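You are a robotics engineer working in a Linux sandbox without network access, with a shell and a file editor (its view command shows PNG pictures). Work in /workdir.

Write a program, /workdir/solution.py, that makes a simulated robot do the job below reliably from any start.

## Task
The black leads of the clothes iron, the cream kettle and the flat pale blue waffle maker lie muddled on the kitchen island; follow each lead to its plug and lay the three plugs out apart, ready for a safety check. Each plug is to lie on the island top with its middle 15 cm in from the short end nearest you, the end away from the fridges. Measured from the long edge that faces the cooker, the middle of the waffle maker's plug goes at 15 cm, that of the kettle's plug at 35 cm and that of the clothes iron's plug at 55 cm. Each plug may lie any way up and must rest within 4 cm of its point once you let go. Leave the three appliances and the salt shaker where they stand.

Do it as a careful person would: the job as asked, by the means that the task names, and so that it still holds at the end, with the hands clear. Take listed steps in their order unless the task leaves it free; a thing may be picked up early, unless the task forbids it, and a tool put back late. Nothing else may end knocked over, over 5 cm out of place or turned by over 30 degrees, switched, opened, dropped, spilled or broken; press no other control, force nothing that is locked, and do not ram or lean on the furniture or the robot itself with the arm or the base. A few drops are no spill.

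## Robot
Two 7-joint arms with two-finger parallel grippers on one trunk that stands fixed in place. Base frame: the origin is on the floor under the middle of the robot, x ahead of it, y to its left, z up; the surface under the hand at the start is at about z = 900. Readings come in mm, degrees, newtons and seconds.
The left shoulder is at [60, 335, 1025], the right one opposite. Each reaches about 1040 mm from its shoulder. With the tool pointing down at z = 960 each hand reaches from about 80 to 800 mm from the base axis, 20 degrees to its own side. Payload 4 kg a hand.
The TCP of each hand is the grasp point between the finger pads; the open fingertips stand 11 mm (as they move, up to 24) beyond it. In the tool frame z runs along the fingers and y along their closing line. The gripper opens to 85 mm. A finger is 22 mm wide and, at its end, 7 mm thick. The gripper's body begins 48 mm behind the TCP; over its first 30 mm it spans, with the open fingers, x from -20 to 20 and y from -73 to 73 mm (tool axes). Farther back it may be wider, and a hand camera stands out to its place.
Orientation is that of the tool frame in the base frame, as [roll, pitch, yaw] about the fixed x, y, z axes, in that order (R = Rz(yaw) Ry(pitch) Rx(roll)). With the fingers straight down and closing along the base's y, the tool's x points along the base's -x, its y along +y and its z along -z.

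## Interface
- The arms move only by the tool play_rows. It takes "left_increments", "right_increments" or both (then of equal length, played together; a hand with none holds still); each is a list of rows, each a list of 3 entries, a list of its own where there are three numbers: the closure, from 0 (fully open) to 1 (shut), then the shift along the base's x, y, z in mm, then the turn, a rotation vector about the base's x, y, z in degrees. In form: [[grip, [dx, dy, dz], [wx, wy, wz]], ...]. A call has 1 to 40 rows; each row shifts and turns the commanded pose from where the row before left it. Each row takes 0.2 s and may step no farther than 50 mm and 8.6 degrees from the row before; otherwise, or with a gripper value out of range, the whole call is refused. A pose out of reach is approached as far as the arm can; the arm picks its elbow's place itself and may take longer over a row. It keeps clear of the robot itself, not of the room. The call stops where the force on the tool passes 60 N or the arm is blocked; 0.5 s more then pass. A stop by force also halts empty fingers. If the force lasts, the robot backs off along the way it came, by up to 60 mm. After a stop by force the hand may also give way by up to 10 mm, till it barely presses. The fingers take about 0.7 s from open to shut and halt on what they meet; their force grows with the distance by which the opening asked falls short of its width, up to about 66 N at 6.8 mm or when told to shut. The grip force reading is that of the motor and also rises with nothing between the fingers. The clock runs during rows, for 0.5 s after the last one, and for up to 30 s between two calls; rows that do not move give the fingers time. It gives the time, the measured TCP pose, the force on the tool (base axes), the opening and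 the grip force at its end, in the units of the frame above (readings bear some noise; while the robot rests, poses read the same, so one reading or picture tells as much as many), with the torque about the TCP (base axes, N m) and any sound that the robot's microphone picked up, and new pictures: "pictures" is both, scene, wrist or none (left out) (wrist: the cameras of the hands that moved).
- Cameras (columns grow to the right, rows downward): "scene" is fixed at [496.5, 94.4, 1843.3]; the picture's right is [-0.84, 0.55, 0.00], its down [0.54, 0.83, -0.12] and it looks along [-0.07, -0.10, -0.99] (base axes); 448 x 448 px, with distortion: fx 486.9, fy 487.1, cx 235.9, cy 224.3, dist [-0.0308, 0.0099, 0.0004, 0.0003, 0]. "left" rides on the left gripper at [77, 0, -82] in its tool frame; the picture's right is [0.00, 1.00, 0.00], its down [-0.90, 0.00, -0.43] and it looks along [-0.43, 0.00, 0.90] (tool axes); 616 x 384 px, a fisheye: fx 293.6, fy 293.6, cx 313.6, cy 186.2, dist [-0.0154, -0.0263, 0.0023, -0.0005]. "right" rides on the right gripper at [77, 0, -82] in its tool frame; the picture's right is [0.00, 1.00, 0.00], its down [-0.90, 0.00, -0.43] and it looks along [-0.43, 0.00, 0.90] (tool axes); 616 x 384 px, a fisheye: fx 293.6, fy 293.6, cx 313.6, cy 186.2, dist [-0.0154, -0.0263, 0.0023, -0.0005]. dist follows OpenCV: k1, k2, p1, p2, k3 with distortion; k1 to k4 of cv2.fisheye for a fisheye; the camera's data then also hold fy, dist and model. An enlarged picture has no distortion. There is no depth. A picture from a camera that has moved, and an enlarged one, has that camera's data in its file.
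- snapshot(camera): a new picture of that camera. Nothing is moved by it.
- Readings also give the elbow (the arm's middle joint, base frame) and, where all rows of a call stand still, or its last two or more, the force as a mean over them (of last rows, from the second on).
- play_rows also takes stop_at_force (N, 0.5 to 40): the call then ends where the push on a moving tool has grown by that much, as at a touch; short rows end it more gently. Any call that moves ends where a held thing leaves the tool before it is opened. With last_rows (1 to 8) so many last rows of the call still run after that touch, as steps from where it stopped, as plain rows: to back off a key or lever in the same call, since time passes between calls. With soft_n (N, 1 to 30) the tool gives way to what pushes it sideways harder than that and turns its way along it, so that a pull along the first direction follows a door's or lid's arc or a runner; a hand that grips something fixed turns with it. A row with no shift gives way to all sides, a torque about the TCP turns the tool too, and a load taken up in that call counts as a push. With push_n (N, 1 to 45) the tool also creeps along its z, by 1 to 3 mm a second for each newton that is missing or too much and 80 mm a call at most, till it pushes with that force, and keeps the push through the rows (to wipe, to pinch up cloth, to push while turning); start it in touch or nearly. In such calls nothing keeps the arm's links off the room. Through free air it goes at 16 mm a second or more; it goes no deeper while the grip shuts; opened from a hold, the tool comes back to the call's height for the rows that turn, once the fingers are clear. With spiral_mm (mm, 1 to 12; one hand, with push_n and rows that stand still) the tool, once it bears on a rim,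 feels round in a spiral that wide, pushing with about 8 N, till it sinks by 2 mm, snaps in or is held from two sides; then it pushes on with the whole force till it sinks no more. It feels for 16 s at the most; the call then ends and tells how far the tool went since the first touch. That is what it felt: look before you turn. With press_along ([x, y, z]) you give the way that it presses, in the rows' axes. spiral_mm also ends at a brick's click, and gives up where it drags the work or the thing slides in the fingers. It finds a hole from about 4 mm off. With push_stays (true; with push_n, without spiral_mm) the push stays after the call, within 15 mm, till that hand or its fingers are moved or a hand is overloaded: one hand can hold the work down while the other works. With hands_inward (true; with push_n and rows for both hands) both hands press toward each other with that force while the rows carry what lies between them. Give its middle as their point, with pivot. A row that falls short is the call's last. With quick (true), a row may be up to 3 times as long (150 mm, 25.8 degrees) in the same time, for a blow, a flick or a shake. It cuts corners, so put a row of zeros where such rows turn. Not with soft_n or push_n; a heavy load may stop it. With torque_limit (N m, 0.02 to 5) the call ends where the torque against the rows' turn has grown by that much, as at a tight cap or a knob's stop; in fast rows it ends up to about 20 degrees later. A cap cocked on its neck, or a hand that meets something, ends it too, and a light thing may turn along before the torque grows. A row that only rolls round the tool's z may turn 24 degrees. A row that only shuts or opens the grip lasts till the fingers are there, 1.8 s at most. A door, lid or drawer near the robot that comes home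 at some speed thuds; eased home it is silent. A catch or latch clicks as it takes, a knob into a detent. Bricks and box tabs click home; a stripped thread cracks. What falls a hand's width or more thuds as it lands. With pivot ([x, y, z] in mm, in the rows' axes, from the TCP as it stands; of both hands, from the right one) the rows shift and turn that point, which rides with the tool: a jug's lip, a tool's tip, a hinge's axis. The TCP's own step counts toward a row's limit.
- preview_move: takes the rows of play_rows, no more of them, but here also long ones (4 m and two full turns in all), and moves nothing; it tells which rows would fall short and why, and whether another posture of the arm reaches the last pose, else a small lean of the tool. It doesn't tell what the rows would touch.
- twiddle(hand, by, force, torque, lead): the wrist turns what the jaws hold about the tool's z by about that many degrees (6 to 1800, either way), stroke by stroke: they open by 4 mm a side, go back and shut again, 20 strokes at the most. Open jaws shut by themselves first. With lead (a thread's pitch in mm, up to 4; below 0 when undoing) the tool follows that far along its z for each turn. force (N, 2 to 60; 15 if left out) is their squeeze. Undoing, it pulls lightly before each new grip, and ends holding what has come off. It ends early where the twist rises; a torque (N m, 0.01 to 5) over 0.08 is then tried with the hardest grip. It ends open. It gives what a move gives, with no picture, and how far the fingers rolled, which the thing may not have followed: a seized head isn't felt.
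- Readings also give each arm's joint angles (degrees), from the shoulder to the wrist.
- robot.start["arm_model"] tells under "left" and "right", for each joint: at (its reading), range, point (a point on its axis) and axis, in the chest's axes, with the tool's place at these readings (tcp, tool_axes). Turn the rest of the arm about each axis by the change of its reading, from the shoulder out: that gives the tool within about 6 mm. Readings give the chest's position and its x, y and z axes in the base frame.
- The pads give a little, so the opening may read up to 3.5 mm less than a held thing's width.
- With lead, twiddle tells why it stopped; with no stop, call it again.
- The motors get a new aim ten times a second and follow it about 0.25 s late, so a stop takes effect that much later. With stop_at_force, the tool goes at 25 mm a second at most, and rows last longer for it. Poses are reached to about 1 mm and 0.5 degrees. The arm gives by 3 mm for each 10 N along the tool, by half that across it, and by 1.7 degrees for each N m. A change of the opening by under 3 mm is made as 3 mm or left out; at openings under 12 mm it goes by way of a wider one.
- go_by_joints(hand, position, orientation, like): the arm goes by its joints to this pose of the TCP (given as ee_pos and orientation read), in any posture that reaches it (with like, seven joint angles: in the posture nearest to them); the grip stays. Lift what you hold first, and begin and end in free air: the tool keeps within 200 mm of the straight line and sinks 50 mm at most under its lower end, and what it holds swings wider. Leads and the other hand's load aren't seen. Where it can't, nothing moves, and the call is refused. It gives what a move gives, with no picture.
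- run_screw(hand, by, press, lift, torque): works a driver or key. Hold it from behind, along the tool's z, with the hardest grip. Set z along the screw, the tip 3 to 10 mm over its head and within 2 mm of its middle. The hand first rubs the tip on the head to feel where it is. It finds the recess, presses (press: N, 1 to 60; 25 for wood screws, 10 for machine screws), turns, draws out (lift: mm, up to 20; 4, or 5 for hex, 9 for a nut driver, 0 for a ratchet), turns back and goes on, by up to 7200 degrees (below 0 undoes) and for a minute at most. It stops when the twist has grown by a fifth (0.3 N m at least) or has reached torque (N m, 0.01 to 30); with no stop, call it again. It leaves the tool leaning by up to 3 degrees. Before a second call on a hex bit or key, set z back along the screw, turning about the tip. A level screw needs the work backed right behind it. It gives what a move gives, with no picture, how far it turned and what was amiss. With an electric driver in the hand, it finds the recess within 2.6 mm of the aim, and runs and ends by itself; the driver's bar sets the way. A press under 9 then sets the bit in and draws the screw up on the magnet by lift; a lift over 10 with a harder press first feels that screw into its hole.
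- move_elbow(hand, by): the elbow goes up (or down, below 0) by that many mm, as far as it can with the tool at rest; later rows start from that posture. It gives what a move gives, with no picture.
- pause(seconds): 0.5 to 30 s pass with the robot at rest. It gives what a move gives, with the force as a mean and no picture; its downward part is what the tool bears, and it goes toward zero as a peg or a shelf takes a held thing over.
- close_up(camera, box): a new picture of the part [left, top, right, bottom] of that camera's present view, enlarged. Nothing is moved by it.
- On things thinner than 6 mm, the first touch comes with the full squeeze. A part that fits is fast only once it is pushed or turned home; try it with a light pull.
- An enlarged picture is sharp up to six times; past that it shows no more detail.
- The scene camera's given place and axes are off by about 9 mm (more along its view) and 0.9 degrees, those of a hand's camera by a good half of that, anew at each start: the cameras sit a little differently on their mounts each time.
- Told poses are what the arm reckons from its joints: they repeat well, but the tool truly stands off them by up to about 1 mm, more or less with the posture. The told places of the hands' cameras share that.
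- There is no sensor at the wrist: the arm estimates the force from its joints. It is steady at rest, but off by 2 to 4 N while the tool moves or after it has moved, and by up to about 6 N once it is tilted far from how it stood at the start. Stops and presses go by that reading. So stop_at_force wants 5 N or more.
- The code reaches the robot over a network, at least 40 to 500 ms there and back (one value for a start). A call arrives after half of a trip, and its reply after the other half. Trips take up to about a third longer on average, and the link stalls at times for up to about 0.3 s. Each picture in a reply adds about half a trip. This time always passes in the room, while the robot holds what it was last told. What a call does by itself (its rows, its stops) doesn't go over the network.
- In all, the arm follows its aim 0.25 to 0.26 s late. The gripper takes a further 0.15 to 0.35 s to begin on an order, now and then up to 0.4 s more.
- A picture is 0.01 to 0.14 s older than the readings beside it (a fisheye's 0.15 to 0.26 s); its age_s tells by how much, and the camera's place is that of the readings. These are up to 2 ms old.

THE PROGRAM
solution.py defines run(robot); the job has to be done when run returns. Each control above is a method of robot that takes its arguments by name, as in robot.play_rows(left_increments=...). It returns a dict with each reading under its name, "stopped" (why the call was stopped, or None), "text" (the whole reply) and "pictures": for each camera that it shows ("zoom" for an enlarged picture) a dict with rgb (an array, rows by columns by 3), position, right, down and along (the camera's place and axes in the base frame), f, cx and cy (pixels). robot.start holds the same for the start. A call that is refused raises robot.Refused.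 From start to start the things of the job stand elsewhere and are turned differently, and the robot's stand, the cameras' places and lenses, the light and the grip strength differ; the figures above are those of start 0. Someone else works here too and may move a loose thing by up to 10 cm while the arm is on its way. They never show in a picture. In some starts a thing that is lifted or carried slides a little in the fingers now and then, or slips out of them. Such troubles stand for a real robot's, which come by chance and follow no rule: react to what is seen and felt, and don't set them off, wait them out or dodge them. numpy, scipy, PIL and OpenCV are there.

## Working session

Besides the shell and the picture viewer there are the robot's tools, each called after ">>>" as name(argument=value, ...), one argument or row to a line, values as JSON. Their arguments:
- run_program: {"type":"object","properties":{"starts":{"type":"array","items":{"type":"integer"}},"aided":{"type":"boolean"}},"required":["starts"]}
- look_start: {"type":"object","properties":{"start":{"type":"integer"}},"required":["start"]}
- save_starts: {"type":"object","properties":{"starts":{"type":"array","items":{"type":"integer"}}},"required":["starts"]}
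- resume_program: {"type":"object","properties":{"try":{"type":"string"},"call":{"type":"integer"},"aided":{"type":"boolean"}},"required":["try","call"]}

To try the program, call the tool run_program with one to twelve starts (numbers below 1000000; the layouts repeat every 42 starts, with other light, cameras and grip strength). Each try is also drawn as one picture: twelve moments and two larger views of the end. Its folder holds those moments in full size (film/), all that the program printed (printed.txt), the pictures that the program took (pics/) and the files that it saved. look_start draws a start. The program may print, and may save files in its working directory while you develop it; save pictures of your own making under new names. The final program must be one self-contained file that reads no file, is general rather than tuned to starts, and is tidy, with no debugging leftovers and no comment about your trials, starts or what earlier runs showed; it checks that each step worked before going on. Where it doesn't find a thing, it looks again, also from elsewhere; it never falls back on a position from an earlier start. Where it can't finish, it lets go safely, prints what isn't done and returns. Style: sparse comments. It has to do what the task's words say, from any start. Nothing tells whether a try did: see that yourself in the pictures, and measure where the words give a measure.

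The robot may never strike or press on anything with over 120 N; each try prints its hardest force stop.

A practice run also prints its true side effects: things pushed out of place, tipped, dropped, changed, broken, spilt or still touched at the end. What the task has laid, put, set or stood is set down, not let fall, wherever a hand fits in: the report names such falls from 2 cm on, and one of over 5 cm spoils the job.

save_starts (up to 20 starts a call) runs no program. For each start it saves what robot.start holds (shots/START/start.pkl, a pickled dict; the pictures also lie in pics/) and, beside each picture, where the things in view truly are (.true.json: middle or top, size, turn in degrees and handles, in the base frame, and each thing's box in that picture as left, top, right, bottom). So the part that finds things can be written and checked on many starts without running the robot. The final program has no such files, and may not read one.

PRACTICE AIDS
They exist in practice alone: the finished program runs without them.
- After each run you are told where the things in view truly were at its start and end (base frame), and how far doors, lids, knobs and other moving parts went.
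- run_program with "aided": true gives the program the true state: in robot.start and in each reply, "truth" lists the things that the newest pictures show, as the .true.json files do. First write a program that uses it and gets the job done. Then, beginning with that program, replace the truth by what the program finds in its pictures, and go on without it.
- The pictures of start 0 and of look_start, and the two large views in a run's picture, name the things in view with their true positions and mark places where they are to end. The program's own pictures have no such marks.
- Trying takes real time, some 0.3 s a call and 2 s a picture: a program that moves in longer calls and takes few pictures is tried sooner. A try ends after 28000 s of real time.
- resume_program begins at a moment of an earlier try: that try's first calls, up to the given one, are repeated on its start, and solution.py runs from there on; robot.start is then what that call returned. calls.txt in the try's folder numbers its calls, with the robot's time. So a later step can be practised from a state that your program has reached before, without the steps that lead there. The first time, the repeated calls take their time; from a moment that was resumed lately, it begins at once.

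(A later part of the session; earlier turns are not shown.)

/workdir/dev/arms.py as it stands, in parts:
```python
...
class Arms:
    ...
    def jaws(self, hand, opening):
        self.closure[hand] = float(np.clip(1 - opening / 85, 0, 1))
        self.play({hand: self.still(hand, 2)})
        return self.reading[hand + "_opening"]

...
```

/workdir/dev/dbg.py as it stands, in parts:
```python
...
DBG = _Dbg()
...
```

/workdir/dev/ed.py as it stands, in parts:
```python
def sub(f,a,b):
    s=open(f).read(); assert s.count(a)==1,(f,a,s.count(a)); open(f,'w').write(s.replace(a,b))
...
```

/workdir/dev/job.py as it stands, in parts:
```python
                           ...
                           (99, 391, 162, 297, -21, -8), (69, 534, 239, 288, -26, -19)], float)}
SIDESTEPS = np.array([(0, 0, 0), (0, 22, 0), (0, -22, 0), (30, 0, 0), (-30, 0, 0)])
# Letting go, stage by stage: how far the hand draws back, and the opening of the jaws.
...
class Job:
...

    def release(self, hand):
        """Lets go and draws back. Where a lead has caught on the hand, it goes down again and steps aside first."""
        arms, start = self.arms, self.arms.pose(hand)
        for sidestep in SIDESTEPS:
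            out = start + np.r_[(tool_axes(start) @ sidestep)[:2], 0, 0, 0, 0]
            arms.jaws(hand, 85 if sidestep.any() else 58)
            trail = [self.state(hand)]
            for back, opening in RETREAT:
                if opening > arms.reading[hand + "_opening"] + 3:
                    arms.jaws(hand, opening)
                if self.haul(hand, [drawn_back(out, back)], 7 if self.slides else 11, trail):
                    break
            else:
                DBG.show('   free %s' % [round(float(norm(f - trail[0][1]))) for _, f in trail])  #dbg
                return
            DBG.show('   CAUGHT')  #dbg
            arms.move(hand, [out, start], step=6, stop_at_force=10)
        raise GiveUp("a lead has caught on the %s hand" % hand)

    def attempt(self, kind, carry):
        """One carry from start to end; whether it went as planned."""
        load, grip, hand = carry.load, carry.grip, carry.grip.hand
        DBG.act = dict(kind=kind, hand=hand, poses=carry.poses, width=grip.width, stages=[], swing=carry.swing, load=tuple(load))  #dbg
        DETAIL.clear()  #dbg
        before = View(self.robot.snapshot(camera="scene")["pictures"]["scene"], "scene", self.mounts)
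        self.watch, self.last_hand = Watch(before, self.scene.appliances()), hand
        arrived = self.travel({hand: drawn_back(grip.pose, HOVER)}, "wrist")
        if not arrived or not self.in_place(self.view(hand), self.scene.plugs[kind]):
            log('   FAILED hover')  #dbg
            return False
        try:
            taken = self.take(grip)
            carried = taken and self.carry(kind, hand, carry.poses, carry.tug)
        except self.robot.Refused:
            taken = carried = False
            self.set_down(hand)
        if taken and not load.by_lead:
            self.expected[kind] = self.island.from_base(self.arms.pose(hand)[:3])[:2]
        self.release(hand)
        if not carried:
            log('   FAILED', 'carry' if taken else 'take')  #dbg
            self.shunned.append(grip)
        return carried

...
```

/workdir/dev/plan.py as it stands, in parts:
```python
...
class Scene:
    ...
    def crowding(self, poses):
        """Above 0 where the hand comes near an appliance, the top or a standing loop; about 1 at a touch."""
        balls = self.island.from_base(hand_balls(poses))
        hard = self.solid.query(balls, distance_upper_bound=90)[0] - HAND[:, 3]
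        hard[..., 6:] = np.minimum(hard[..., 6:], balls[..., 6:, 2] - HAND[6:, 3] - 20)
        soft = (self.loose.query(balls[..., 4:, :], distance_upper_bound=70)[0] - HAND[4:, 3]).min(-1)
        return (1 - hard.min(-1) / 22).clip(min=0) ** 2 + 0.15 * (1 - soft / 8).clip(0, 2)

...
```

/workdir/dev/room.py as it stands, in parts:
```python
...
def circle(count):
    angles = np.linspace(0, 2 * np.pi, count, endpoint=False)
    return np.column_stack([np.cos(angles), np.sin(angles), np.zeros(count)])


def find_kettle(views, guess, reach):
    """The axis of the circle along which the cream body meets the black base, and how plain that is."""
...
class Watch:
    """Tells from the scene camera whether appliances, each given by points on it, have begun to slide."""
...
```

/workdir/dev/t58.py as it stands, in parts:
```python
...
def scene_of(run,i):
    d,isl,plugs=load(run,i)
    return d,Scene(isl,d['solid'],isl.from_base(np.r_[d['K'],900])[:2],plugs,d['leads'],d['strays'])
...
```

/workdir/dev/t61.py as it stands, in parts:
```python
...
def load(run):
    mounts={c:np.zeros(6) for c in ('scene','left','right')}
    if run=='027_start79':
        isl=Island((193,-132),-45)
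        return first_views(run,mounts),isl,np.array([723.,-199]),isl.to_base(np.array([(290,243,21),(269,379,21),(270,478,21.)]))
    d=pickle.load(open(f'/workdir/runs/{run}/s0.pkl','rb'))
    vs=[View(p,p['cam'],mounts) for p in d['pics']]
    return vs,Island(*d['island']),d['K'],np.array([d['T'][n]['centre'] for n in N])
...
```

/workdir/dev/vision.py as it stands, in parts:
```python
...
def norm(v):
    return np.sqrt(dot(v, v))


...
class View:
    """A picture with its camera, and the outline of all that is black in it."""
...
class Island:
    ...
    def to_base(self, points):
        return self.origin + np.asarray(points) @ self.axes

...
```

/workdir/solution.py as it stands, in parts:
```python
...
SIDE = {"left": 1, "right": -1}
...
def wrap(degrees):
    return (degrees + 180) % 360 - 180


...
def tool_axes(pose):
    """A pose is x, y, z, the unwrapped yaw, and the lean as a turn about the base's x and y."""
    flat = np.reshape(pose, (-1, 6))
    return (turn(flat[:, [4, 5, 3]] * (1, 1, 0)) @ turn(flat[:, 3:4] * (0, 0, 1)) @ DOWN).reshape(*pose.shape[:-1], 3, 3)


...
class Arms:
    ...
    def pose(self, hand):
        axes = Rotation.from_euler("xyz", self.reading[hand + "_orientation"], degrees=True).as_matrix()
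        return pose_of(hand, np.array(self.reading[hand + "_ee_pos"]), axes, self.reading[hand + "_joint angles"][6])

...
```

```bash
cd /workdir/runs; for d in $(ls -d 01[5-9]_* 02[0-8]_*); do f=$d/log.txt; [ -f $f ] || f=$(ls $d/*/log.txt 2>/dev/null | head -1); [ -n "$f" ] || continue; if grep -q CAUGHT $f; then echo "== $d"; grep -n -B14 -A4 CAUGHT $f | grep -E "MOVE|  cost|CAUGHT|SLIDE|free|set |stopped" | cut -c1-200; fi; done; echo; for d in $(ls -d 02[0-8]_*); do f=$d/log.txt; [ -f $f ] && grep -A1 -h "MOVE . LEAD" $f | grep -v '^--' | paste - - | sed -e 's/effort.*way/way/' | cut -c1-220 | sed "s/^/$d /"; done
```

```text
== 020_start31
1-   SLIDE 35.09065
2:   CAUGHT      w( 151, 143, 19) y -50 t 28 k( 195, 418, 28) y -99 t 46 i( 145, 552, 21) y -20 t 10 [ 7. 82.  5.] t482 {'kettle': 45, 'kettle base': 51, 'kettle lid': 49}
3-   free        w( 151, 143, 19) y -50 t 28 k( 197, 425, 21) y 177 t  3 i( 145, 552, 21) y -20 t 10 [ 7. 89.  5.] t496 {'kettle': 45, 'kettle base': 51, 'kettle lid': 49}
== 027_start73
36-MOVE K LEAD effort [ 0. 66.  3.] way [282. 365. 150. 350.] [211, 96]
37-   cost 96 left [716. -40. 967. 148. -11. -17.] width 7 swing [  0.    0.    0.    0.  -45.    0.4   0.    0. ] reb [19. 33. 23.]
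45-   set  z930   w( 147, 142, 19) y -40 t 29 k( 262, 343, 21) y-124 t 47 i( 150, 551, 21) y -20 t  9 [  8. 112.   2.] t311 
46-   SLIDE 6.6088305
47:   CAUGHT      w( 147, 142, 19) y -40 t 29 k( 242, 387, 20) y -60 t 43 i( 150, 551, 21) y -20 t  9 [  8. 100.   2.] t322 {'kettle lid': 9, 'kettle': 10, 'kettle base': 13, 'kettle switch': 9}
48-   SLIDE 9.914106
49:   CAUGHT      w( 147, 142, 19) y -40 t 29 k( 231, 373, 21) y -54 t 44 i( 150, 551, 21) y -20 t  9 [ 8. 85.  2.] t332 {'kettle lid': 13, 'kettle': 14, 'kettle base': 18, 'kettle switch': 14}
50-   SLIDE 14.271395
51:   CAUGHT      w( 147, 142, 19) y -40 t 29 k( 231, 404, 17) y -52 t 44 i( 150, 551, 21) y -20 t  9 [ 8. 98.  2.] t350 {'kettle lid': 19, 'kettle': 19, 'kettle base': 24, 'kettle switch': 19}
52-   free [0, 1, 2, 2, 2, 2, 2, 2, 1, 3, 2, 3, 2, 2, 2, 2, 2, 2, 2, 3] w( 147, 142, 19) y -40 t 29 k( 263, 367, 16) y -87 t 45 i( 150, 551, 21) y -20 t  9 [  8. 115.   2.] t376 {'kettle lid': 19, 'ke

021_start17 MOVE K LEAD way [292. 370. 150. 350.] [169, 114]	   cost 114 right [626. -46. 994. -82.   1.  -8.] width 7 swing [ 0.   0.   0.   0.  45.   0.4  0.   0. ] reb [-10.   3.   6.]
021_start31 MOVE K LEAD way [275. 361. 200. 407. 150. 350.] [290, 182]	   cost 182 right [ 560. -100.  938. -158.    0.    0.] width 7 swing [ 0.   0.   0.   0.  45.   0.4  0.   0. ] reb [-20.   0.   8.]
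021_start31 MOVE K LEAD way [283. 364. 150. 350.] [264, 257]	   cost 257 left [687. -36. 976. 195. -23.  -6.] width 7 swing [ 0.   0.   0.   0.  45.   0.4  0.   0. ] reb [-21.   8. -10.]
021_start31 MOVE K LEAD way [284. 413. 150. 350.] [259, 238]	   cost 238 right [ 619.  -48.  971. -130.    0.    0.] width 7 swing [ 0.   0.   0.   0.  45.   0.4  0.   0. ] reb [-23.   4.  -3.]
021_start31 MOVE W LEAD way [163. 275. 150. 150.] [134, 122]	   cost 122 right [ 493. -110.  929. -106.    0.    0.] width 7 swing [ 0.   0.   0.   0.  45.   0.4  0.   0. ] reb [-10.  -1.  -5.]
021_start31 MOVE W LEAD way [143. 239. 150. 150.] [81, 50]	   cost 50 right [ 486. -100.  941.  -83.    0.    0.] width 7 swing [ 0.   0.   0.   0.  45.   0.4  0.   0. ] reb [-19.   4.  -1.]
021_start31 MOVE W LEAD way [130. 180. 150. 150.] [107, 87]	   cost 87 left [375. -84. 981. 156.   0.   0.] width 7 swing [  0.    0.    0.    0.  -45.    0.4   0.    0. ] reb [28.  2. 24.]
021_start37 MOVE K LEAD way [271. 379. 150. 350.] [182, 133]	   cost 133 right [624. -25. 995. -86.  10.   1.] width 7 swing [ 0.   0.   0.   0.  45.   0.4  0.   0. ] reb [-5.  2.  6.]
023_start53 MOVE K LEAD way [129. 205. 150. 350.] [174, 172]	   cost 172 right [557. -32. 962. -42.   7.   7.] width 7 swing [  0.    0.    0.    0.  -45.    0.4   0.    0. ] reb [ 42.   6. -28.]
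023_start54 MOVE W LEAD way [293. 201. 255. 157. 150. 150.] [238, 163]	   cost 163 left [ 538. -177.  963.  233.  -21.    6.] width 7 swing [0.  0.  0.  0.  0.  0.4 0.  0. ] reb [-37.   4. -21.]
024_start71 MOVE W LEAD way [288. 286.  95. 408. 150. 150.] [268, 184]	   cost 184 left [680. -52. 981. 189. -14. -13.] width 7 swing [ 0.   0.   0.   0.  45.   0.4  0.   0. ] reb [-24.  12. -61.]
027_start59 MOVE K LEAD way [290. 368. 150. 350.] [140, 116]	   cost 116 left [642.   9. 980.  40. -36.  10.] width 7 swing [ 0.   0.   0.   0.  45.   0.4  0.   0. ] reb [10. 11. -7.]
027_start67 MOVE K LEAD way [159. 401. 150. 350.] [53, 44]	   cost 44 left [581.  48. 955. 161.   0.   0.] width 7 swing [0.  0.  0.  0.  0.  0.4 0.  0. ] reb False
027_start73 MOVE K LEAD way [282. 365. 150. 350.] [211, 96]	   cost 96 left [716. -40. 967. 148. -11. -17.] width 7 swing [  0.    0.    0.    0.  -45.    0.4   0.    0. ] reb [19. 33. 23.]
027_start73 MOVE K LEAD way [266. 359. 150. 350.] [173, 127]	   cost 127 left [620. -22. 981. 179.  -0. -10.] width 7 swing [  0.    0.    0.    0.  -45.    0.4   0.    0. ] reb [-36.  20. -11.]
027_start73 MOVE K LEAD way [148. 413. 150. 350.] [94, 73]	   cost 73 left [572.  21. 988. 201.   0.   0.] width 7 swing [  0.    0.    0.    0.  -45.    0.4   0.    0. ] reb [ 4.  4. 44.]
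027_start95 MOVE W LEAD way [240. 308. 150. 150.] [179, 178]	   cost 178 left [714.  16. 944. 195.  -5. -12.] width 7 swing [ 0.   0.   0.   0.  45.   0.4  0.   0. ] reb [-4. 22.  7.]
027_start95 MOVE W LEAD way [253. 309. 150. 150.] [176, 151]	   cost 151 left [659.  45. 930. 235.  -5.  -7.] width 7 swing [ 0.   0.   0.   0.  45.   0.4  0.   0. ] reb [-14.  -7.  -3.]
027_start95 MOVE W LEAD way [246. 302. 150. 150.] [244, 151]	   cost 151 left [676.  54. 936. 249. -31.   4.] width 7 swing [ 0.   0.   0.   0.  45.   0.4  0.   0. ] reb [-28.   0.   2.]
028_start79 MOVE K LEAD way [271. 381. 150. 350.] [170, 135]	   cost 135 right [625. -26. 994. -85.  10.   1.] width 7 swing [ 0.   0.   0.   0.  45.   0.4  0.   0. ] reb [-6.  3.  6.]
```

```bash
cd /workdir/dev; cp ../solution.py base/solution_final1.py; cp job.py base/job_031.py; cat ed.py; cat build.py; sed -n 125,160p ../runs/031_start115/calls.txt; cat ../runs/031_start115/pics/156_scene.json | head -30; sed -n 30,60p ../runs/027_start73/log.txt | cut -c1-160; awk '$2>295 && $2<325' ../runs/027_start73/calls.txt
```

```text
def sub(f,a,b):
    s=open(f).read(); assert s.count(a)==1,(f,a,s.count(a)); open(f,'w').write(s.replace(a,b))
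def cut(f,a,b,new):
    s=open(f).read(); assert s.count(a)==1,(f,a,s.count(a)); i=s.index(a); j=s.index(b,i+1) if b else len(s); open(f,'w').write(s[:i]+new+s[j:])
import sys,re
final=len(sys.argv)>1 and sys.argv[1]=='final'
parts=[]
for n in ('vision','room','leads','arms','rods','plan','job'):
    s=open(f'/workdir/dev/{n}.py').read()
    s=re.sub(r'^from (vision|room|leads|arms|rods|plan) import \*\n+','',s)
    if final: s=''.join(l for l in s.splitlines(True) if not l.rstrip().endswith('#dbg'))
    parts.append(s.strip('\n'))
if not final: parts.append(open('/workdir/dev/dbg.py').read().strip('\n'))
head='"""Follow three muddled leads to their plugs and lay the plugs out on the kitchen island."""\n'
src=head+'\n\n\n'.join(parts)+'\n'
compile(src,'solution.py','exec')
open(sys.argv[2] if len(sys.argv)>2 else '/workdir/solution.py','w').write(src); print(len(src.splitlines()),'lines')
125 405.2 s snapshot
126 409.8 s play_rows
127 412.0 s play_rows
128 413.2 s play_rows
129 415.8 s play_rows
130 417.6 s play_rows
131 419.4 s play_rows
132 421.3 s play_rows
133 423.1 s play_rows
134 424.8 s play_rows
135 426.5 s play_rows
136 428.2 s play_rows
137 430.0 s play_rows
138 431.7 s play_rows
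139 433.5 s play_rows
140 434.6 s play_rows
141 436.3 s play_rows
142 438.3 s play_rows
143 439.3 s play_rows
144 440.9 s play_rows
145 442.4 s play_rows
146 444.1 s play_rows
147 445.3 s play_rows
148 447.5 s play_rows
149 448.6 s play_rows
150 450.2 s play_rows
151 451.7 s play_rows
152 453.4 s play_rows
153 457.2 s play_rows
154 458.4 s play_rows
155 459.6 s play_rows
156 460.9 s play_rows
157 462.1 s play_rows
158 463.2 s play_rows
159 464.5 s play_rows
160 465.9 s play_rows
{"position": [774.8, -23.0, 1790.5], "right": [0.0777, 0.997, 0.0], "down": [0.9134, -0.0712, -0.4009], "along": [-0.3997, 0.0312, -0.9161], "f": 493.4, "cx": 235.9, "cy": 224.3, "fy": 493.6, "dist": [-0.0308, 0.0099, 0.0004, 0.0003, 0], "model": "radial", "age_s": 0.034}   stopped stopped in row 9 (right hand): F [[-2.6, 1.2, 2.1]]
   set  z945   w( 150, 137, 22) y -72 t  4 k( 279, 365, 21) y-153 t 18 i( 150, 551, 21) y -20 t  9 [ 13. 130.   2.] t203 
   free [0, 0, 2, 2, 3, 2, 2, 2, 2, 2] w( 147, 142, 19) y -40 t 29 k( 279, 365, 21) y-153 t 18 i( 150, 551, 21) y -20 t  9 [  8. 130.   2.] t219 
  fit 2.91
SURVEY 2 margin 232 | [149. 140.] m10 L455 e1 y0 t32/29 | [278. 365.] m19 L320 e1 y-3 t25/18 | [151. 548.] m14 L130 e1 y-2 t14/9  strays 404
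  truth        w( 147, 142, 19) y -40 t 29 k( 279, 365, 21) y-153 t 18 i( 150, 551, 21) y -20 t  9 [  8. 130.   2.] t249 
MOVE K LEAD effort [ 0. 66.  3.] way [282. 365. 150. 350.] [211, 96]
   cost 96 left [716. -40. 967. 148. -11. -17.] width 7 swing [  0.    0.    0.    0.  -45.    0.4   0.    0. ] reb [19. 33. 23.]
   in place [2.4 3.3 3.3 3.5]
   down        w( 147, 142, 19) y -40 t 29 k( 279, 365, 21) y-153 t 18 i( 150, 551, 21) y -20 t  9 [  8. 130.   2.] t292 
   grip 4.5    w( 147, 142, 19) y -40 t 29 k( 282, 368, 20) y-148 t 25 i( 150, 551, 21) y -20 t  9 [  8. 134.   2.] t294 
   peak        w( 147, 142, 19) y -40 t 29 k( 263, 344, 21) y-126 t 46 i( 150, 551, 21) y -20 t  9 [  8. 113.   2.] t308 
   over        w( 147, 142, 19) y -40 t 29 k( 260, 345, 21) y-124 t 45 i( 150, 551, 21) y -20 t  9 [  8. 111.   2.] t309 
   forces [0, 1, 2, 3, 2, 1, 2, 2, 3, 3, 3] tug 5.6 None
   watch [(26, 0.1), (14, 0.1)]
   set  z930   w( 147, 142, 19) y -40 t 29 k( 262, 343, 21) y-124 t 47 i( 150, 551, 21) y -20 t  9 [  8. 112.   2.] t311 
   SLIDE 6.6088305
   CAUGHT      w( 147, 142, 19) y -40 t 29 k( 242, 387, 20) y -60 t 43 i( 150, 551, 21) y -20 t  9 [  8. 100.   2.] t322 {'kettle lid': 9, 'kettle': 10, 'kettle
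   SLIDE 9.914106
   CAUGHT      w( 147, 142, 19) y -40 t 29 k( 231, 373, 21) y -54 t 44 i( 150, 551, 21) y -20 t  9 [ 8. 85.  2.] t332 {'kettle lid': 13, 'kettle': 14, 'kettle b
   SLIDE 14.271395
   CAUGHT      w( 147, 142, 19) y -40 t 29 k( 231, 404, 17) y -52 t 44 i( 150, 551, 21) y -20 t  9 [ 8. 98.  2.] t350 {'kettle lid': 19, 'kettle': 19, 'kettle b
   free [0, 1, 2, 2, 2, 2, 2, 2, 1, 3, 2, 3, 2, 2, 2, 2, 2, 2, 2, 3] w( 147, 142, 19) y -40 t 29 k( 263, 367, 16) y -87 t 45 i( 150, 551, 21) y -20 t  9 [  8. 1
  fit 2.85
SURVEY 3 margin 265 | [149. 140.] m10 L455 e1 y0 t31/29 | [265. 365.] m16 L320 e1 y1 t44/45 | [151. 549.] m14 L130 e1 y-2 t13/9  strays 388
  truth        w( 147, 142, 19) y -40 t 29 k( 263, 367, 16) y -87 t 45 i( 150, 551, 21) y -20 t  9 [  8. 115.   2.] t408 {'kettle lid': 19, 'kettle': 19, 'kettl
MOVE K LEAD effort [ 0. 45.  5.] way [266. 359. 150. 350.] [173, 127]
   cost 127 left [620. -22. 981. 179.  -0. -10.] width 7 swing [  0.    0.    0.    0.  -45.    0.4   0.    0. ] reb [-36.  20. -11.]
   in place [3.4 3.7 3.8 3.9]
   down        w( 147, 142, 19) y -40 t 29 k( 263, 367, 16) y -87 t 45 i( 150, 551, 21) y -20 t  9 [  8. 115.   2.] t450 {'kettle lid': 19, 'kettle': 19, 'kettl
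   grip 4.5    w( 147, 142, 19) y -40 t 29 k( 265, 367, 16) y -88 t 45 i( 150, 551, 21) y -20 t  9 [  8. 117.   2.] t451 {'kettle lid': 19, 'kettle': 19, 'kettl
97 295.2 s play_rows
98 296.9 s play_rows
99 298.5 s play_rows
100 300.1 s play_rows
101 301.7 s play_rows
102 303.2 s play_rows
103 304.8 s play_rows
104 306.6 s play_rows
105 308.2 s play_rows
106 309.2 s play_rows
107 310.8 s play_rows
108 312.9 s play_rows
109 313.7 s play_rows
110 315.1 s play_rows
111 316.5 s play_rows
112 318.1 s play_rows
113 319.2 s play_rows
114 321.2 s play_rows
115 322.3 s play_rows
116 324.5 s play_rows
```

```bash
cd /workdir/dev; export OMP_NUM_THREADS=1 OPENBLAS_NUM_THREADS=1
cat > e70.py <<'EOF'
from ed import *
sub('job.py','''SIDESTEPS = np.array([(0, 0, 0), (0, 22, 0), (0, -22, 0), (30, 0, 0), (-30, 0, 0)])''','''SIDESTEPS = np.array([(0, 22, 0), (0, -22, 0), (30, 0, 0), (-30, 0, 0)])''')
sub('job.py','''    def release(self, hand):
        """Lets go and draws back. Where a lead has caught on the hand, it goes down again and steps aside first."""
        arms, start = self.arms, self.arms.pose(hand)
        for sidestep in SIDESTEPS:
            out = start + np.r_[(tool_axes(start) @ sidestep)[:2], 0, 0, 0, 0]
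''','''    def release(self, hand, outlet):
        """Lets go and draws back. Where a lead catches on the hand, it goes down again and steps aside to give it slack."""
        arms, start = self.arms, self.arms.pose(hand)
        sidesteps = sorted((SIDESTEPS @ tool_axes(start).T)[:, :2], key=lambda step: norm(start[:2] + step - outlet[:2]))
        for sidestep in [np.zeros(2), *sidesteps]:
            out = start + np.r_[sidestep, 0, 0, 0, 0]
''')
sub('job.py','''        self.release(hand)
''','''        self.release(hand, self.island.to_base(self.scene.plugs[load.kind].lead[-1]))
''')
EOF
PYTHONPATH=. python e70.py
python - <<'EOF'
import pickle,numpy as np
d=pickle.load(open('/workdir/runs/027_start73/s2.pkl','rb')); print(d['K'],d['island'],d['outlets'],d['plugs'][1]['lead'][-1])
EOF
cat > rel_tail.py <<'EOF'

def run(robot):
    robot = DBG.wrap(robot)
    job = DBG.job = Job(robot)
    arms = job.arms
    hand = min(SIDE, key=lambda h: arms.pose(h)[2])
    before = View(robot.snapshot(camera="scene")["pictures"]["scene"], "scene", job.mounts)
    k, rim = find_kettle([before], np.array([780., -150]), 120)
    job.watch = Watch(before, [np.vstack([np.r_[k, z] + r * circle(20) for z, r in ((1110, 55), (1030, 65))])])
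    outlet = np.r_[k - 86 * np.array([.707, -.707]), 905]
    start = arms.pose(hand)
    print(hand, start.round(), k.round(), rim, sorted((SIDESTEPS @ tool_axes(start).T)[:, :2].round().tolist(), key=lambda step: norm(start[:2] + step - outlet[:2])))
    try:
        job.release(hand, outlet)
    except GiveUp as e:
        print(e)
    print(open('log.txt').read())
EOF
python build.py debug /workdir/dev/dbgsol.py; cat dbgsol.py rel_tail.py > ../solution.py; grep -n "def to_base" -A6 room.py vision.py
```

```text
[ 725.96592993 -191.19831727] (array([ 194.12069511, -128.4027626 ]), np.float64(-45.25)) [[402.         196.          20.        ]
 [331.02336103 335.49971274  10.        ]] [331.02336103 335.49971274  10.        ]
1749 lines
vision.py:312:    def to_base(self, points):
vision.py-313-        return self.origin + np.asarray(points) @ self.axes
vision.py-314-
vision.py-315-    def from_base(self, points):
vision.py-316-        return (points - self.origin) @ self.axes.T
vision.py-317-
vision.py-318-
```

>>> resume_program(
  try="031_start115",
  call=141,
  aided=true,
)

```text
start 115: the program ran to its end; ended at 483 s after 33 calls; force stops 0; side effects: none; picture: runs/032_start115/film.png
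truly, at the start (base frame, mm): waffle iron plug middle [567.0, -49.0, 921.0], turned 143.0 degrees; kettle base plug middle [643.0, -69.0, 921.0], turned 71.0 degrees; iron plug middle [688.0, 30.0, 921.0], turned -157.0 degrees; waffle iron cord middle [577.0, -129.0, 922.0]; kettle lid middle [730.0, -188.0, 1115.0], turned to -0.0 degrees (shut 0.0, open 82.0); kettle base cord middle [665.0, -72.0, 948.0]; waffle iron lid middle [628.0, -402.0, 955.0], turned to -0.0 degrees (shut 0.0, open 100.0); kettle middle [751.0, -169.0, 1014.0], turned 45.0 degrees; waffle iron middle [635.0, -408.0, 931.0], turned 45.0 degrees; kettle base middle [728.0, -191.0, 911.0], turned 45.0 degrees
truly, at the end (base frame, mm): waffle iron plug middle [397.0, -129.0, 919.0], turned -124.0 degrees; kettle base plug middle [650.0, -71.0, 916.0], turned 123.0 degrees; iron plug middle [689.0, 153.0, 921.0], turned -155.0 degrees; kettle base cord middle [622.0, -53.0, 957.0]; kettle middle [742.0, -161.0, 1014.0], turned 45.0 degrees; waffle iron cord middle [471.0, -156.0, 910.0]; kettle base middle [718.0, -182.0, 911.0], turned 45.0 degrees; kettle lid middle [722.0, -181.0, 1115.0], turned to -0.0 degrees (shut 0.0, open 82.0); iron cord middle [762.0, 52.0, 810.0]; kettle switch middle [827.0, -213.0, 938.0], turned to 0.0 degrees (shut 0.0, open 14.0); right stool seat middle [825.0, 106.0, 747.0], slid to 135.0 (shut 0.0, open 140.0); waffle iron lid middle [628.0, -402.0, 955.0], turned to -0.0 degrees (shut 0.0, open 100.0); iron middle [969.0, -120.0, 976.0], turned -45.0 degrees; waffle iron middle [635.0, -408.0, 931.0], turned 45.0 degrees
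truly, parts that move: kettle lid turns from 0 (shut) to 82 (open) degrees: -0 at the start, -0 to -0 on the way, -0 at the end; waffle iron lid turns from 0 (shut) to 100 (open) degrees: -0 at the start, -0 to -0 on the way, -0 at the end; kettle switch turns from 0 (shut) to 14 (open) degrees: 0 at the start, 0 to 0 on the way, 0 at the end; right stool seat slides from 0 (shut) to 140 (open) mm: 135 at the start, 135 to 135 on the way, 135 at the end
right [596. -15. 930. -59. -17. -10.] [ 710. -190.] 12.0 [[15.0, -24.0], [-19.0, -11.0], [19.0, 11.0], [-15.0, 24.0]]
   SLIDE 7.38997
   CAUGHT      w( 141, 145, 19) y  11 t 29 k( 224, 390, 21) y -28 t 18 i( 148, 551, 21) y -20 t  9 [10. 85.  2.] t454 {'kettle base': 11, 'kettle': 10, 'kettle lid': 9, 'kettle switch': 10}
   free [0, 1, 2, 2, 3, 2, 2, 2, 2, 3, 3, 3, 3, 4, 3, 1, 3, 3, 2, 2] w( 141, 145, 19) y  11 t 29 k( 278, 365, 16) y-102 t 45 i( 148, 551, 21) y -20 t  9 [ 10. 130.   2.] t482 {'kettle base': 13, 'kettle': 11, 'kettle lid': 11, 'kettle switch': 11}
```

>>> resume_program(
  try="027_start73",
  call=107,
  aided=true,
)

```text
start 73: the program ran to its end; ended at 346 s after 29 calls; force stops 0; side effects: none; picture: runs/033_start73/film.png
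truly, at the start (base frame, mm): waffle iron plug middle [567.0, -49.0, 921.0], turned 143.0 degrees; island top top [887.0, -329.0, 900.0], turned -45.0 degrees; kettle base plug middle [643.0, -69.0, 921.0], turned 71.0 degrees; iron plug middle [688.0, 30.0, 921.0], turned -157.0 degrees; waffle iron cord middle [577.0, -129.0, 922.0]; kettle base cord middle [665.0, -72.0, 948.0]; kettle lid middle [730.0, -188.0, 1115.0], turned to -0.0 degrees (shut 0.0, open 82.0); kettle middle [751.0, -169.0, 1014.0], turned 45.0 degrees; waffle iron lid middle [628.0, -402.0, 955.0], turned to -0.0 degrees (shut 0.0, open 100.0); iron cord middle [752.0, 28.0, 827.0]; kettle base middle [728.0, -191.0, 911.0], turned 45.0 degrees
truly, at the end (base frame, mm): waffle iron plug middle [398.0, -135.0, 919.0], turned -175.0 degrees; island top top [887.0, -329.0, 900.0], turned -45.0 degrees; kettle base plug middle [658.0, -67.0, 916.0], turned 134.0 degrees; iron plug middle [690.0, 152.0, 921.0], turned -155.0 degrees; kettle base cord middle [624.0, -51.0, 954.0]; kettle middle [744.0, -162.0, 1014.0], turned 44.0 degrees; waffle iron cord middle [486.0, -180.0, 910.0]; kettle base middle [719.0, -182.0, 911.0], turned 44.0 degrees; kettle lid middle [723.0, -181.0, 1115.0], turned to -0.0 degrees (shut 0.0, open 82.0); iron cord middle [762.0, 51.0, 811.0]; waffle iron lid middle [628.0, -402.0, 955.0], turned to -0.0 degrees (shut 0.0, open 100.0); kettle switch middle [828.0, -215.0, 938.0], turned to 0.0 degrees (shut 0.0, open 14.0); waffle iron middle [635.0, -408.0, 931.0], turned 45.0 degrees; right stool seat middle [825.0, 106.0, 747.0], slid to 135.0 (shut 0.0, open 140.0); waffle iron dial middle [758.0, -461.0, 931.0], turned to 0.0 degrees (shut 0.0, open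 200.0); iron heat dial middle [979.0, -131.0, 979.0], turned to 0.0 degrees (shut 0.0, open 270.0)
truly, parts that move: kettle lid turns from 0 (shut) to 82 (open) degrees: -0 at the start, -0 to -0 on the way, -0 at the end; waffle iron lid turns from 0 (shut) to 100 (open) degrees: -0 at the start, -0 to -0 on the way, -0 at the end; kettle switch turns from 0 (shut) to 14 (open) degrees: 0 at the start, 0 to 0 on the way, 0 at the end; right stool seat slides from 0 (shut) to 140 (open) mm: 135 at the start, 135 to 135 on the way, 135 at the end; iron heat dial turns from 0 (shut) to 270 (open) degrees: 0 at the start, 0 to 0 on the way, 0 at the end; waffle iron dial turns from 0 (shut) to 200 (open) degrees: 0 at the start, 0 to 0 on the way, 0 at the end
left [598. -15. 930. 103. -19.  -5.] [ 720. -184.] 17.012100219726562 [[6.0, -28.0], [21.0, 5.0], [-21.0, -5.0], [-6.0, 28.0]]
   SLIDE 6.831967
   CAUGHT      w( 147, 142, 19) y -40 t 29 k( 244, 381, 22) y -49 t 26 i( 150, 551, 21) y -20 t  9 [  8. 100.   2.] t323 {'kettle base': 13, 'kettle': 8, 'kettle lid': 9, 'kettle switch': 9}
   free [0, 2, 2, 3, 2, 1, 2, 0, 1, 2, 1, 1, 2, 1, 0, 1, 1, 1, 1] w( 147, 142, 19) y -40 t 29 k( 282, 374, 16) y -91 t 45 i( 150, 551, 21) y -20 t  9 [  8. 135.   2.] t346 {'kettle base': 13, 'kettle': 9, 'kettle lid': 10, 'kettle switch': 9}
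```

```bash
cd /workdir/dev; export OMP_NUM_THREADS=1 OPENBLAS_NUM_THREADS=1
cp base/job_031.py job.py
cat > e71.py <<'EOF'
from ed import *
sub('job.py','''SIDESTEPS = np.array([(0, 0, 0), (0, 22, 0), (0, -22, 0), (30, 0, 0), (-30, 0, 0)])''','''SIDESTEPS = np.array([(0, 22, 0), (0, -22, 0), (30, 0, 0), (-30, 0, 0)])''')
sub('job.py','''        """Lets go and draws back. Where a lead has caught on the hand, it goes down again and steps aside first."""
        arms, start = self.arms, self.arms.pose(hand)
        for sidestep in SIDESTEPS:
            out = start + np.r_[(tool_axes(start) @ sidestep)[:2], 0, 0, 0, 0]
            arms.jaws(hand, 85 if sidestep.any() else 58)
''','''        """Lets go and draws back. Where a lead catches on the hand, it goes down again and steps aside to give it slack."""
        arms, start = self.arms, self.arms.pose(hand)
        asides = start + np.pad(SIDESTEPS @ tool_axes(start)[:2].T, ((0, 0), (0, 4)))
        asides = asides[np.argsort(norm(asides[:, :2] - self.kettle) + 40 * self.scene.crowding(asides))]
        for attempt, out in enumerate([start, *asides]):
            arms.jaws(hand, 85 if attempt else 58)
''')
EOF
PYTHONPATH=. python e71.py; diff base/job_031.py job.py; cat t58.py | head -30
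cat > t65.py <<'EOF'
from t58 import *
d,sc=scene_of('027_start73',2)
for start in ([598.,-15,930,103,-19,-5],[596.,-15,930,-59,-17,-10],[660,-90,930,-59,-17,-10]):
    start=np.array(start,float)
    asides = start + np.pad(SIDESTEPS @ tool_axes(start)[:2].T, ((0, 0), (0, 4)))
    key=norm(asides[:, :2] - d['K']) + 40 * sc.crowding(asides)
    print((asides-start)[np.argsort(key)].round()[:,:2].tolist(), np.sort(key).round(), sc.crowding(asides).round(2))
EOF
python t65.py
```

```text
8c8
< SIDESTEPS = np.array([(0, 0, 0), (0, 22, 0), (0, -22, 0), (30, 0, 0), (-30, 0, 0)])
---
> SIDESTEPS = np.array([(0, 22, 0), (0, -22, 0), (30, 0, 0), (-30, 0, 0)])
261c261
<         """Lets go and draws back. Where a lead has caught on the hand, it goes down again and steps aside first."""
---
>         """Lets go and draws back. Where a lead catches on the hand, it goes down again and steps aside to give it slack."""
263,265c263,266
<         for sidestep in SIDESTEPS:
<             out = start + np.r_[(tool_axes(start) @ sidestep)[:2], 0, 0, 0, 0]
<             arms.jaws(hand, 85 if sidestep.any() else 58)
---
>         asides = start + np.pad(SIDESTEPS @ tool_axes(start)[:2].T, ((0, 0), (0, 4)))
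>         asides = asides[np.argsort(norm(asides[:, :2] - self.kettle) + 40 * self.scene.crowding(asides))]
>         for attempt, out in enumerate([start, *asides]):
>             arms.jaws(hand, 85 if attempt else 58)
"""order planner on recorded surveys: run:i"""
import sys,time
from job import *
import job as J, plan
from sv import load
plan.log=lambda *a:print(*a,end=' ')
def scene_of(run,i):
    d,isl,plugs=load(run,i)
    return d,Scene(isl,d['solid'],isl.from_base(np.r_[d['K'],900])[:2],plugs,d['leads'],d['strays'])
if __name__=='__main__':
  for a in sys.argv[1:]:
    run,i,*h=a.split(':'); d,sc=scene_of(run,int(i)); t=time.time()
    print(a,[sc.middle(k).round() for k in (0,1)],end=''); print(sc.untwisting(1))
[[6.0, -28.0], [21.0, 5.0], [-21.0, -5.0], [-6.0, 28.0]] [192. 210. 227. 244.] [0. 0. 0. 0.]
[[15.0, -24.0], [19.0, 11.0], [-19.0, -11.0], [-15.0, 24.0]] [191. 218. 222. 247.] [0. 0. 0. 0.]
[[19.0, 11.0], [-19.0, -11.0], [15.0, -24.0], [-15.0, 24.0]] [130. 132. 138. 156.] [0.19 0.21 0.18 1.13]
```

```bash
cd /workdir/dev; python build.py final; diff base/solution_final1.py ../solution.py; md5sum ../solution.py; cp ../solution.py base/solution_final2.py
```

```text
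1626 lines
1312c1312
< SIDESTEPS = np.array([(0, 0, 0), (0, 22, 0), (0, -22, 0), (30, 0, 0), (-30, 0, 0)])
---
> SIDESTEPS = np.array([(0, 22, 0), (0, -22, 0), (30, 0, 0), (-30, 0, 0)])
1547c1547
<         """Lets go and draws back. Where a lead has caught on the hand, it goes down again and steps aside first."""
---
>         """Lets go and draws back. Where a lead catches on the hand, it goes down again and steps aside to give it slack."""
1549,1551c1549,1552
<         for sidestep in SIDESTEPS:
<             out = start + np.r_[(tool_axes(start) @ sidestep)[:2], 0, 0, 0, 0]
<             arms.jaws(hand, 85 if sidestep.any() else 58)
---
>         asides = start + np.pad(SIDESTEPS @ tool_axes(start)[:2].T, ((0, 0), (0, 4)))
>         asides = asides[np.argsort(norm(asides[:, :2] - self.kettle) + 40 * self.scene.crowding(asides))]
>         for attempt, out in enumerate([start, *asides]):
>             arms.jaws(hand, 85 if attempt else 58)
6840337e0e1810ebb2c56d8b5610c6b9  ../solution.py
```

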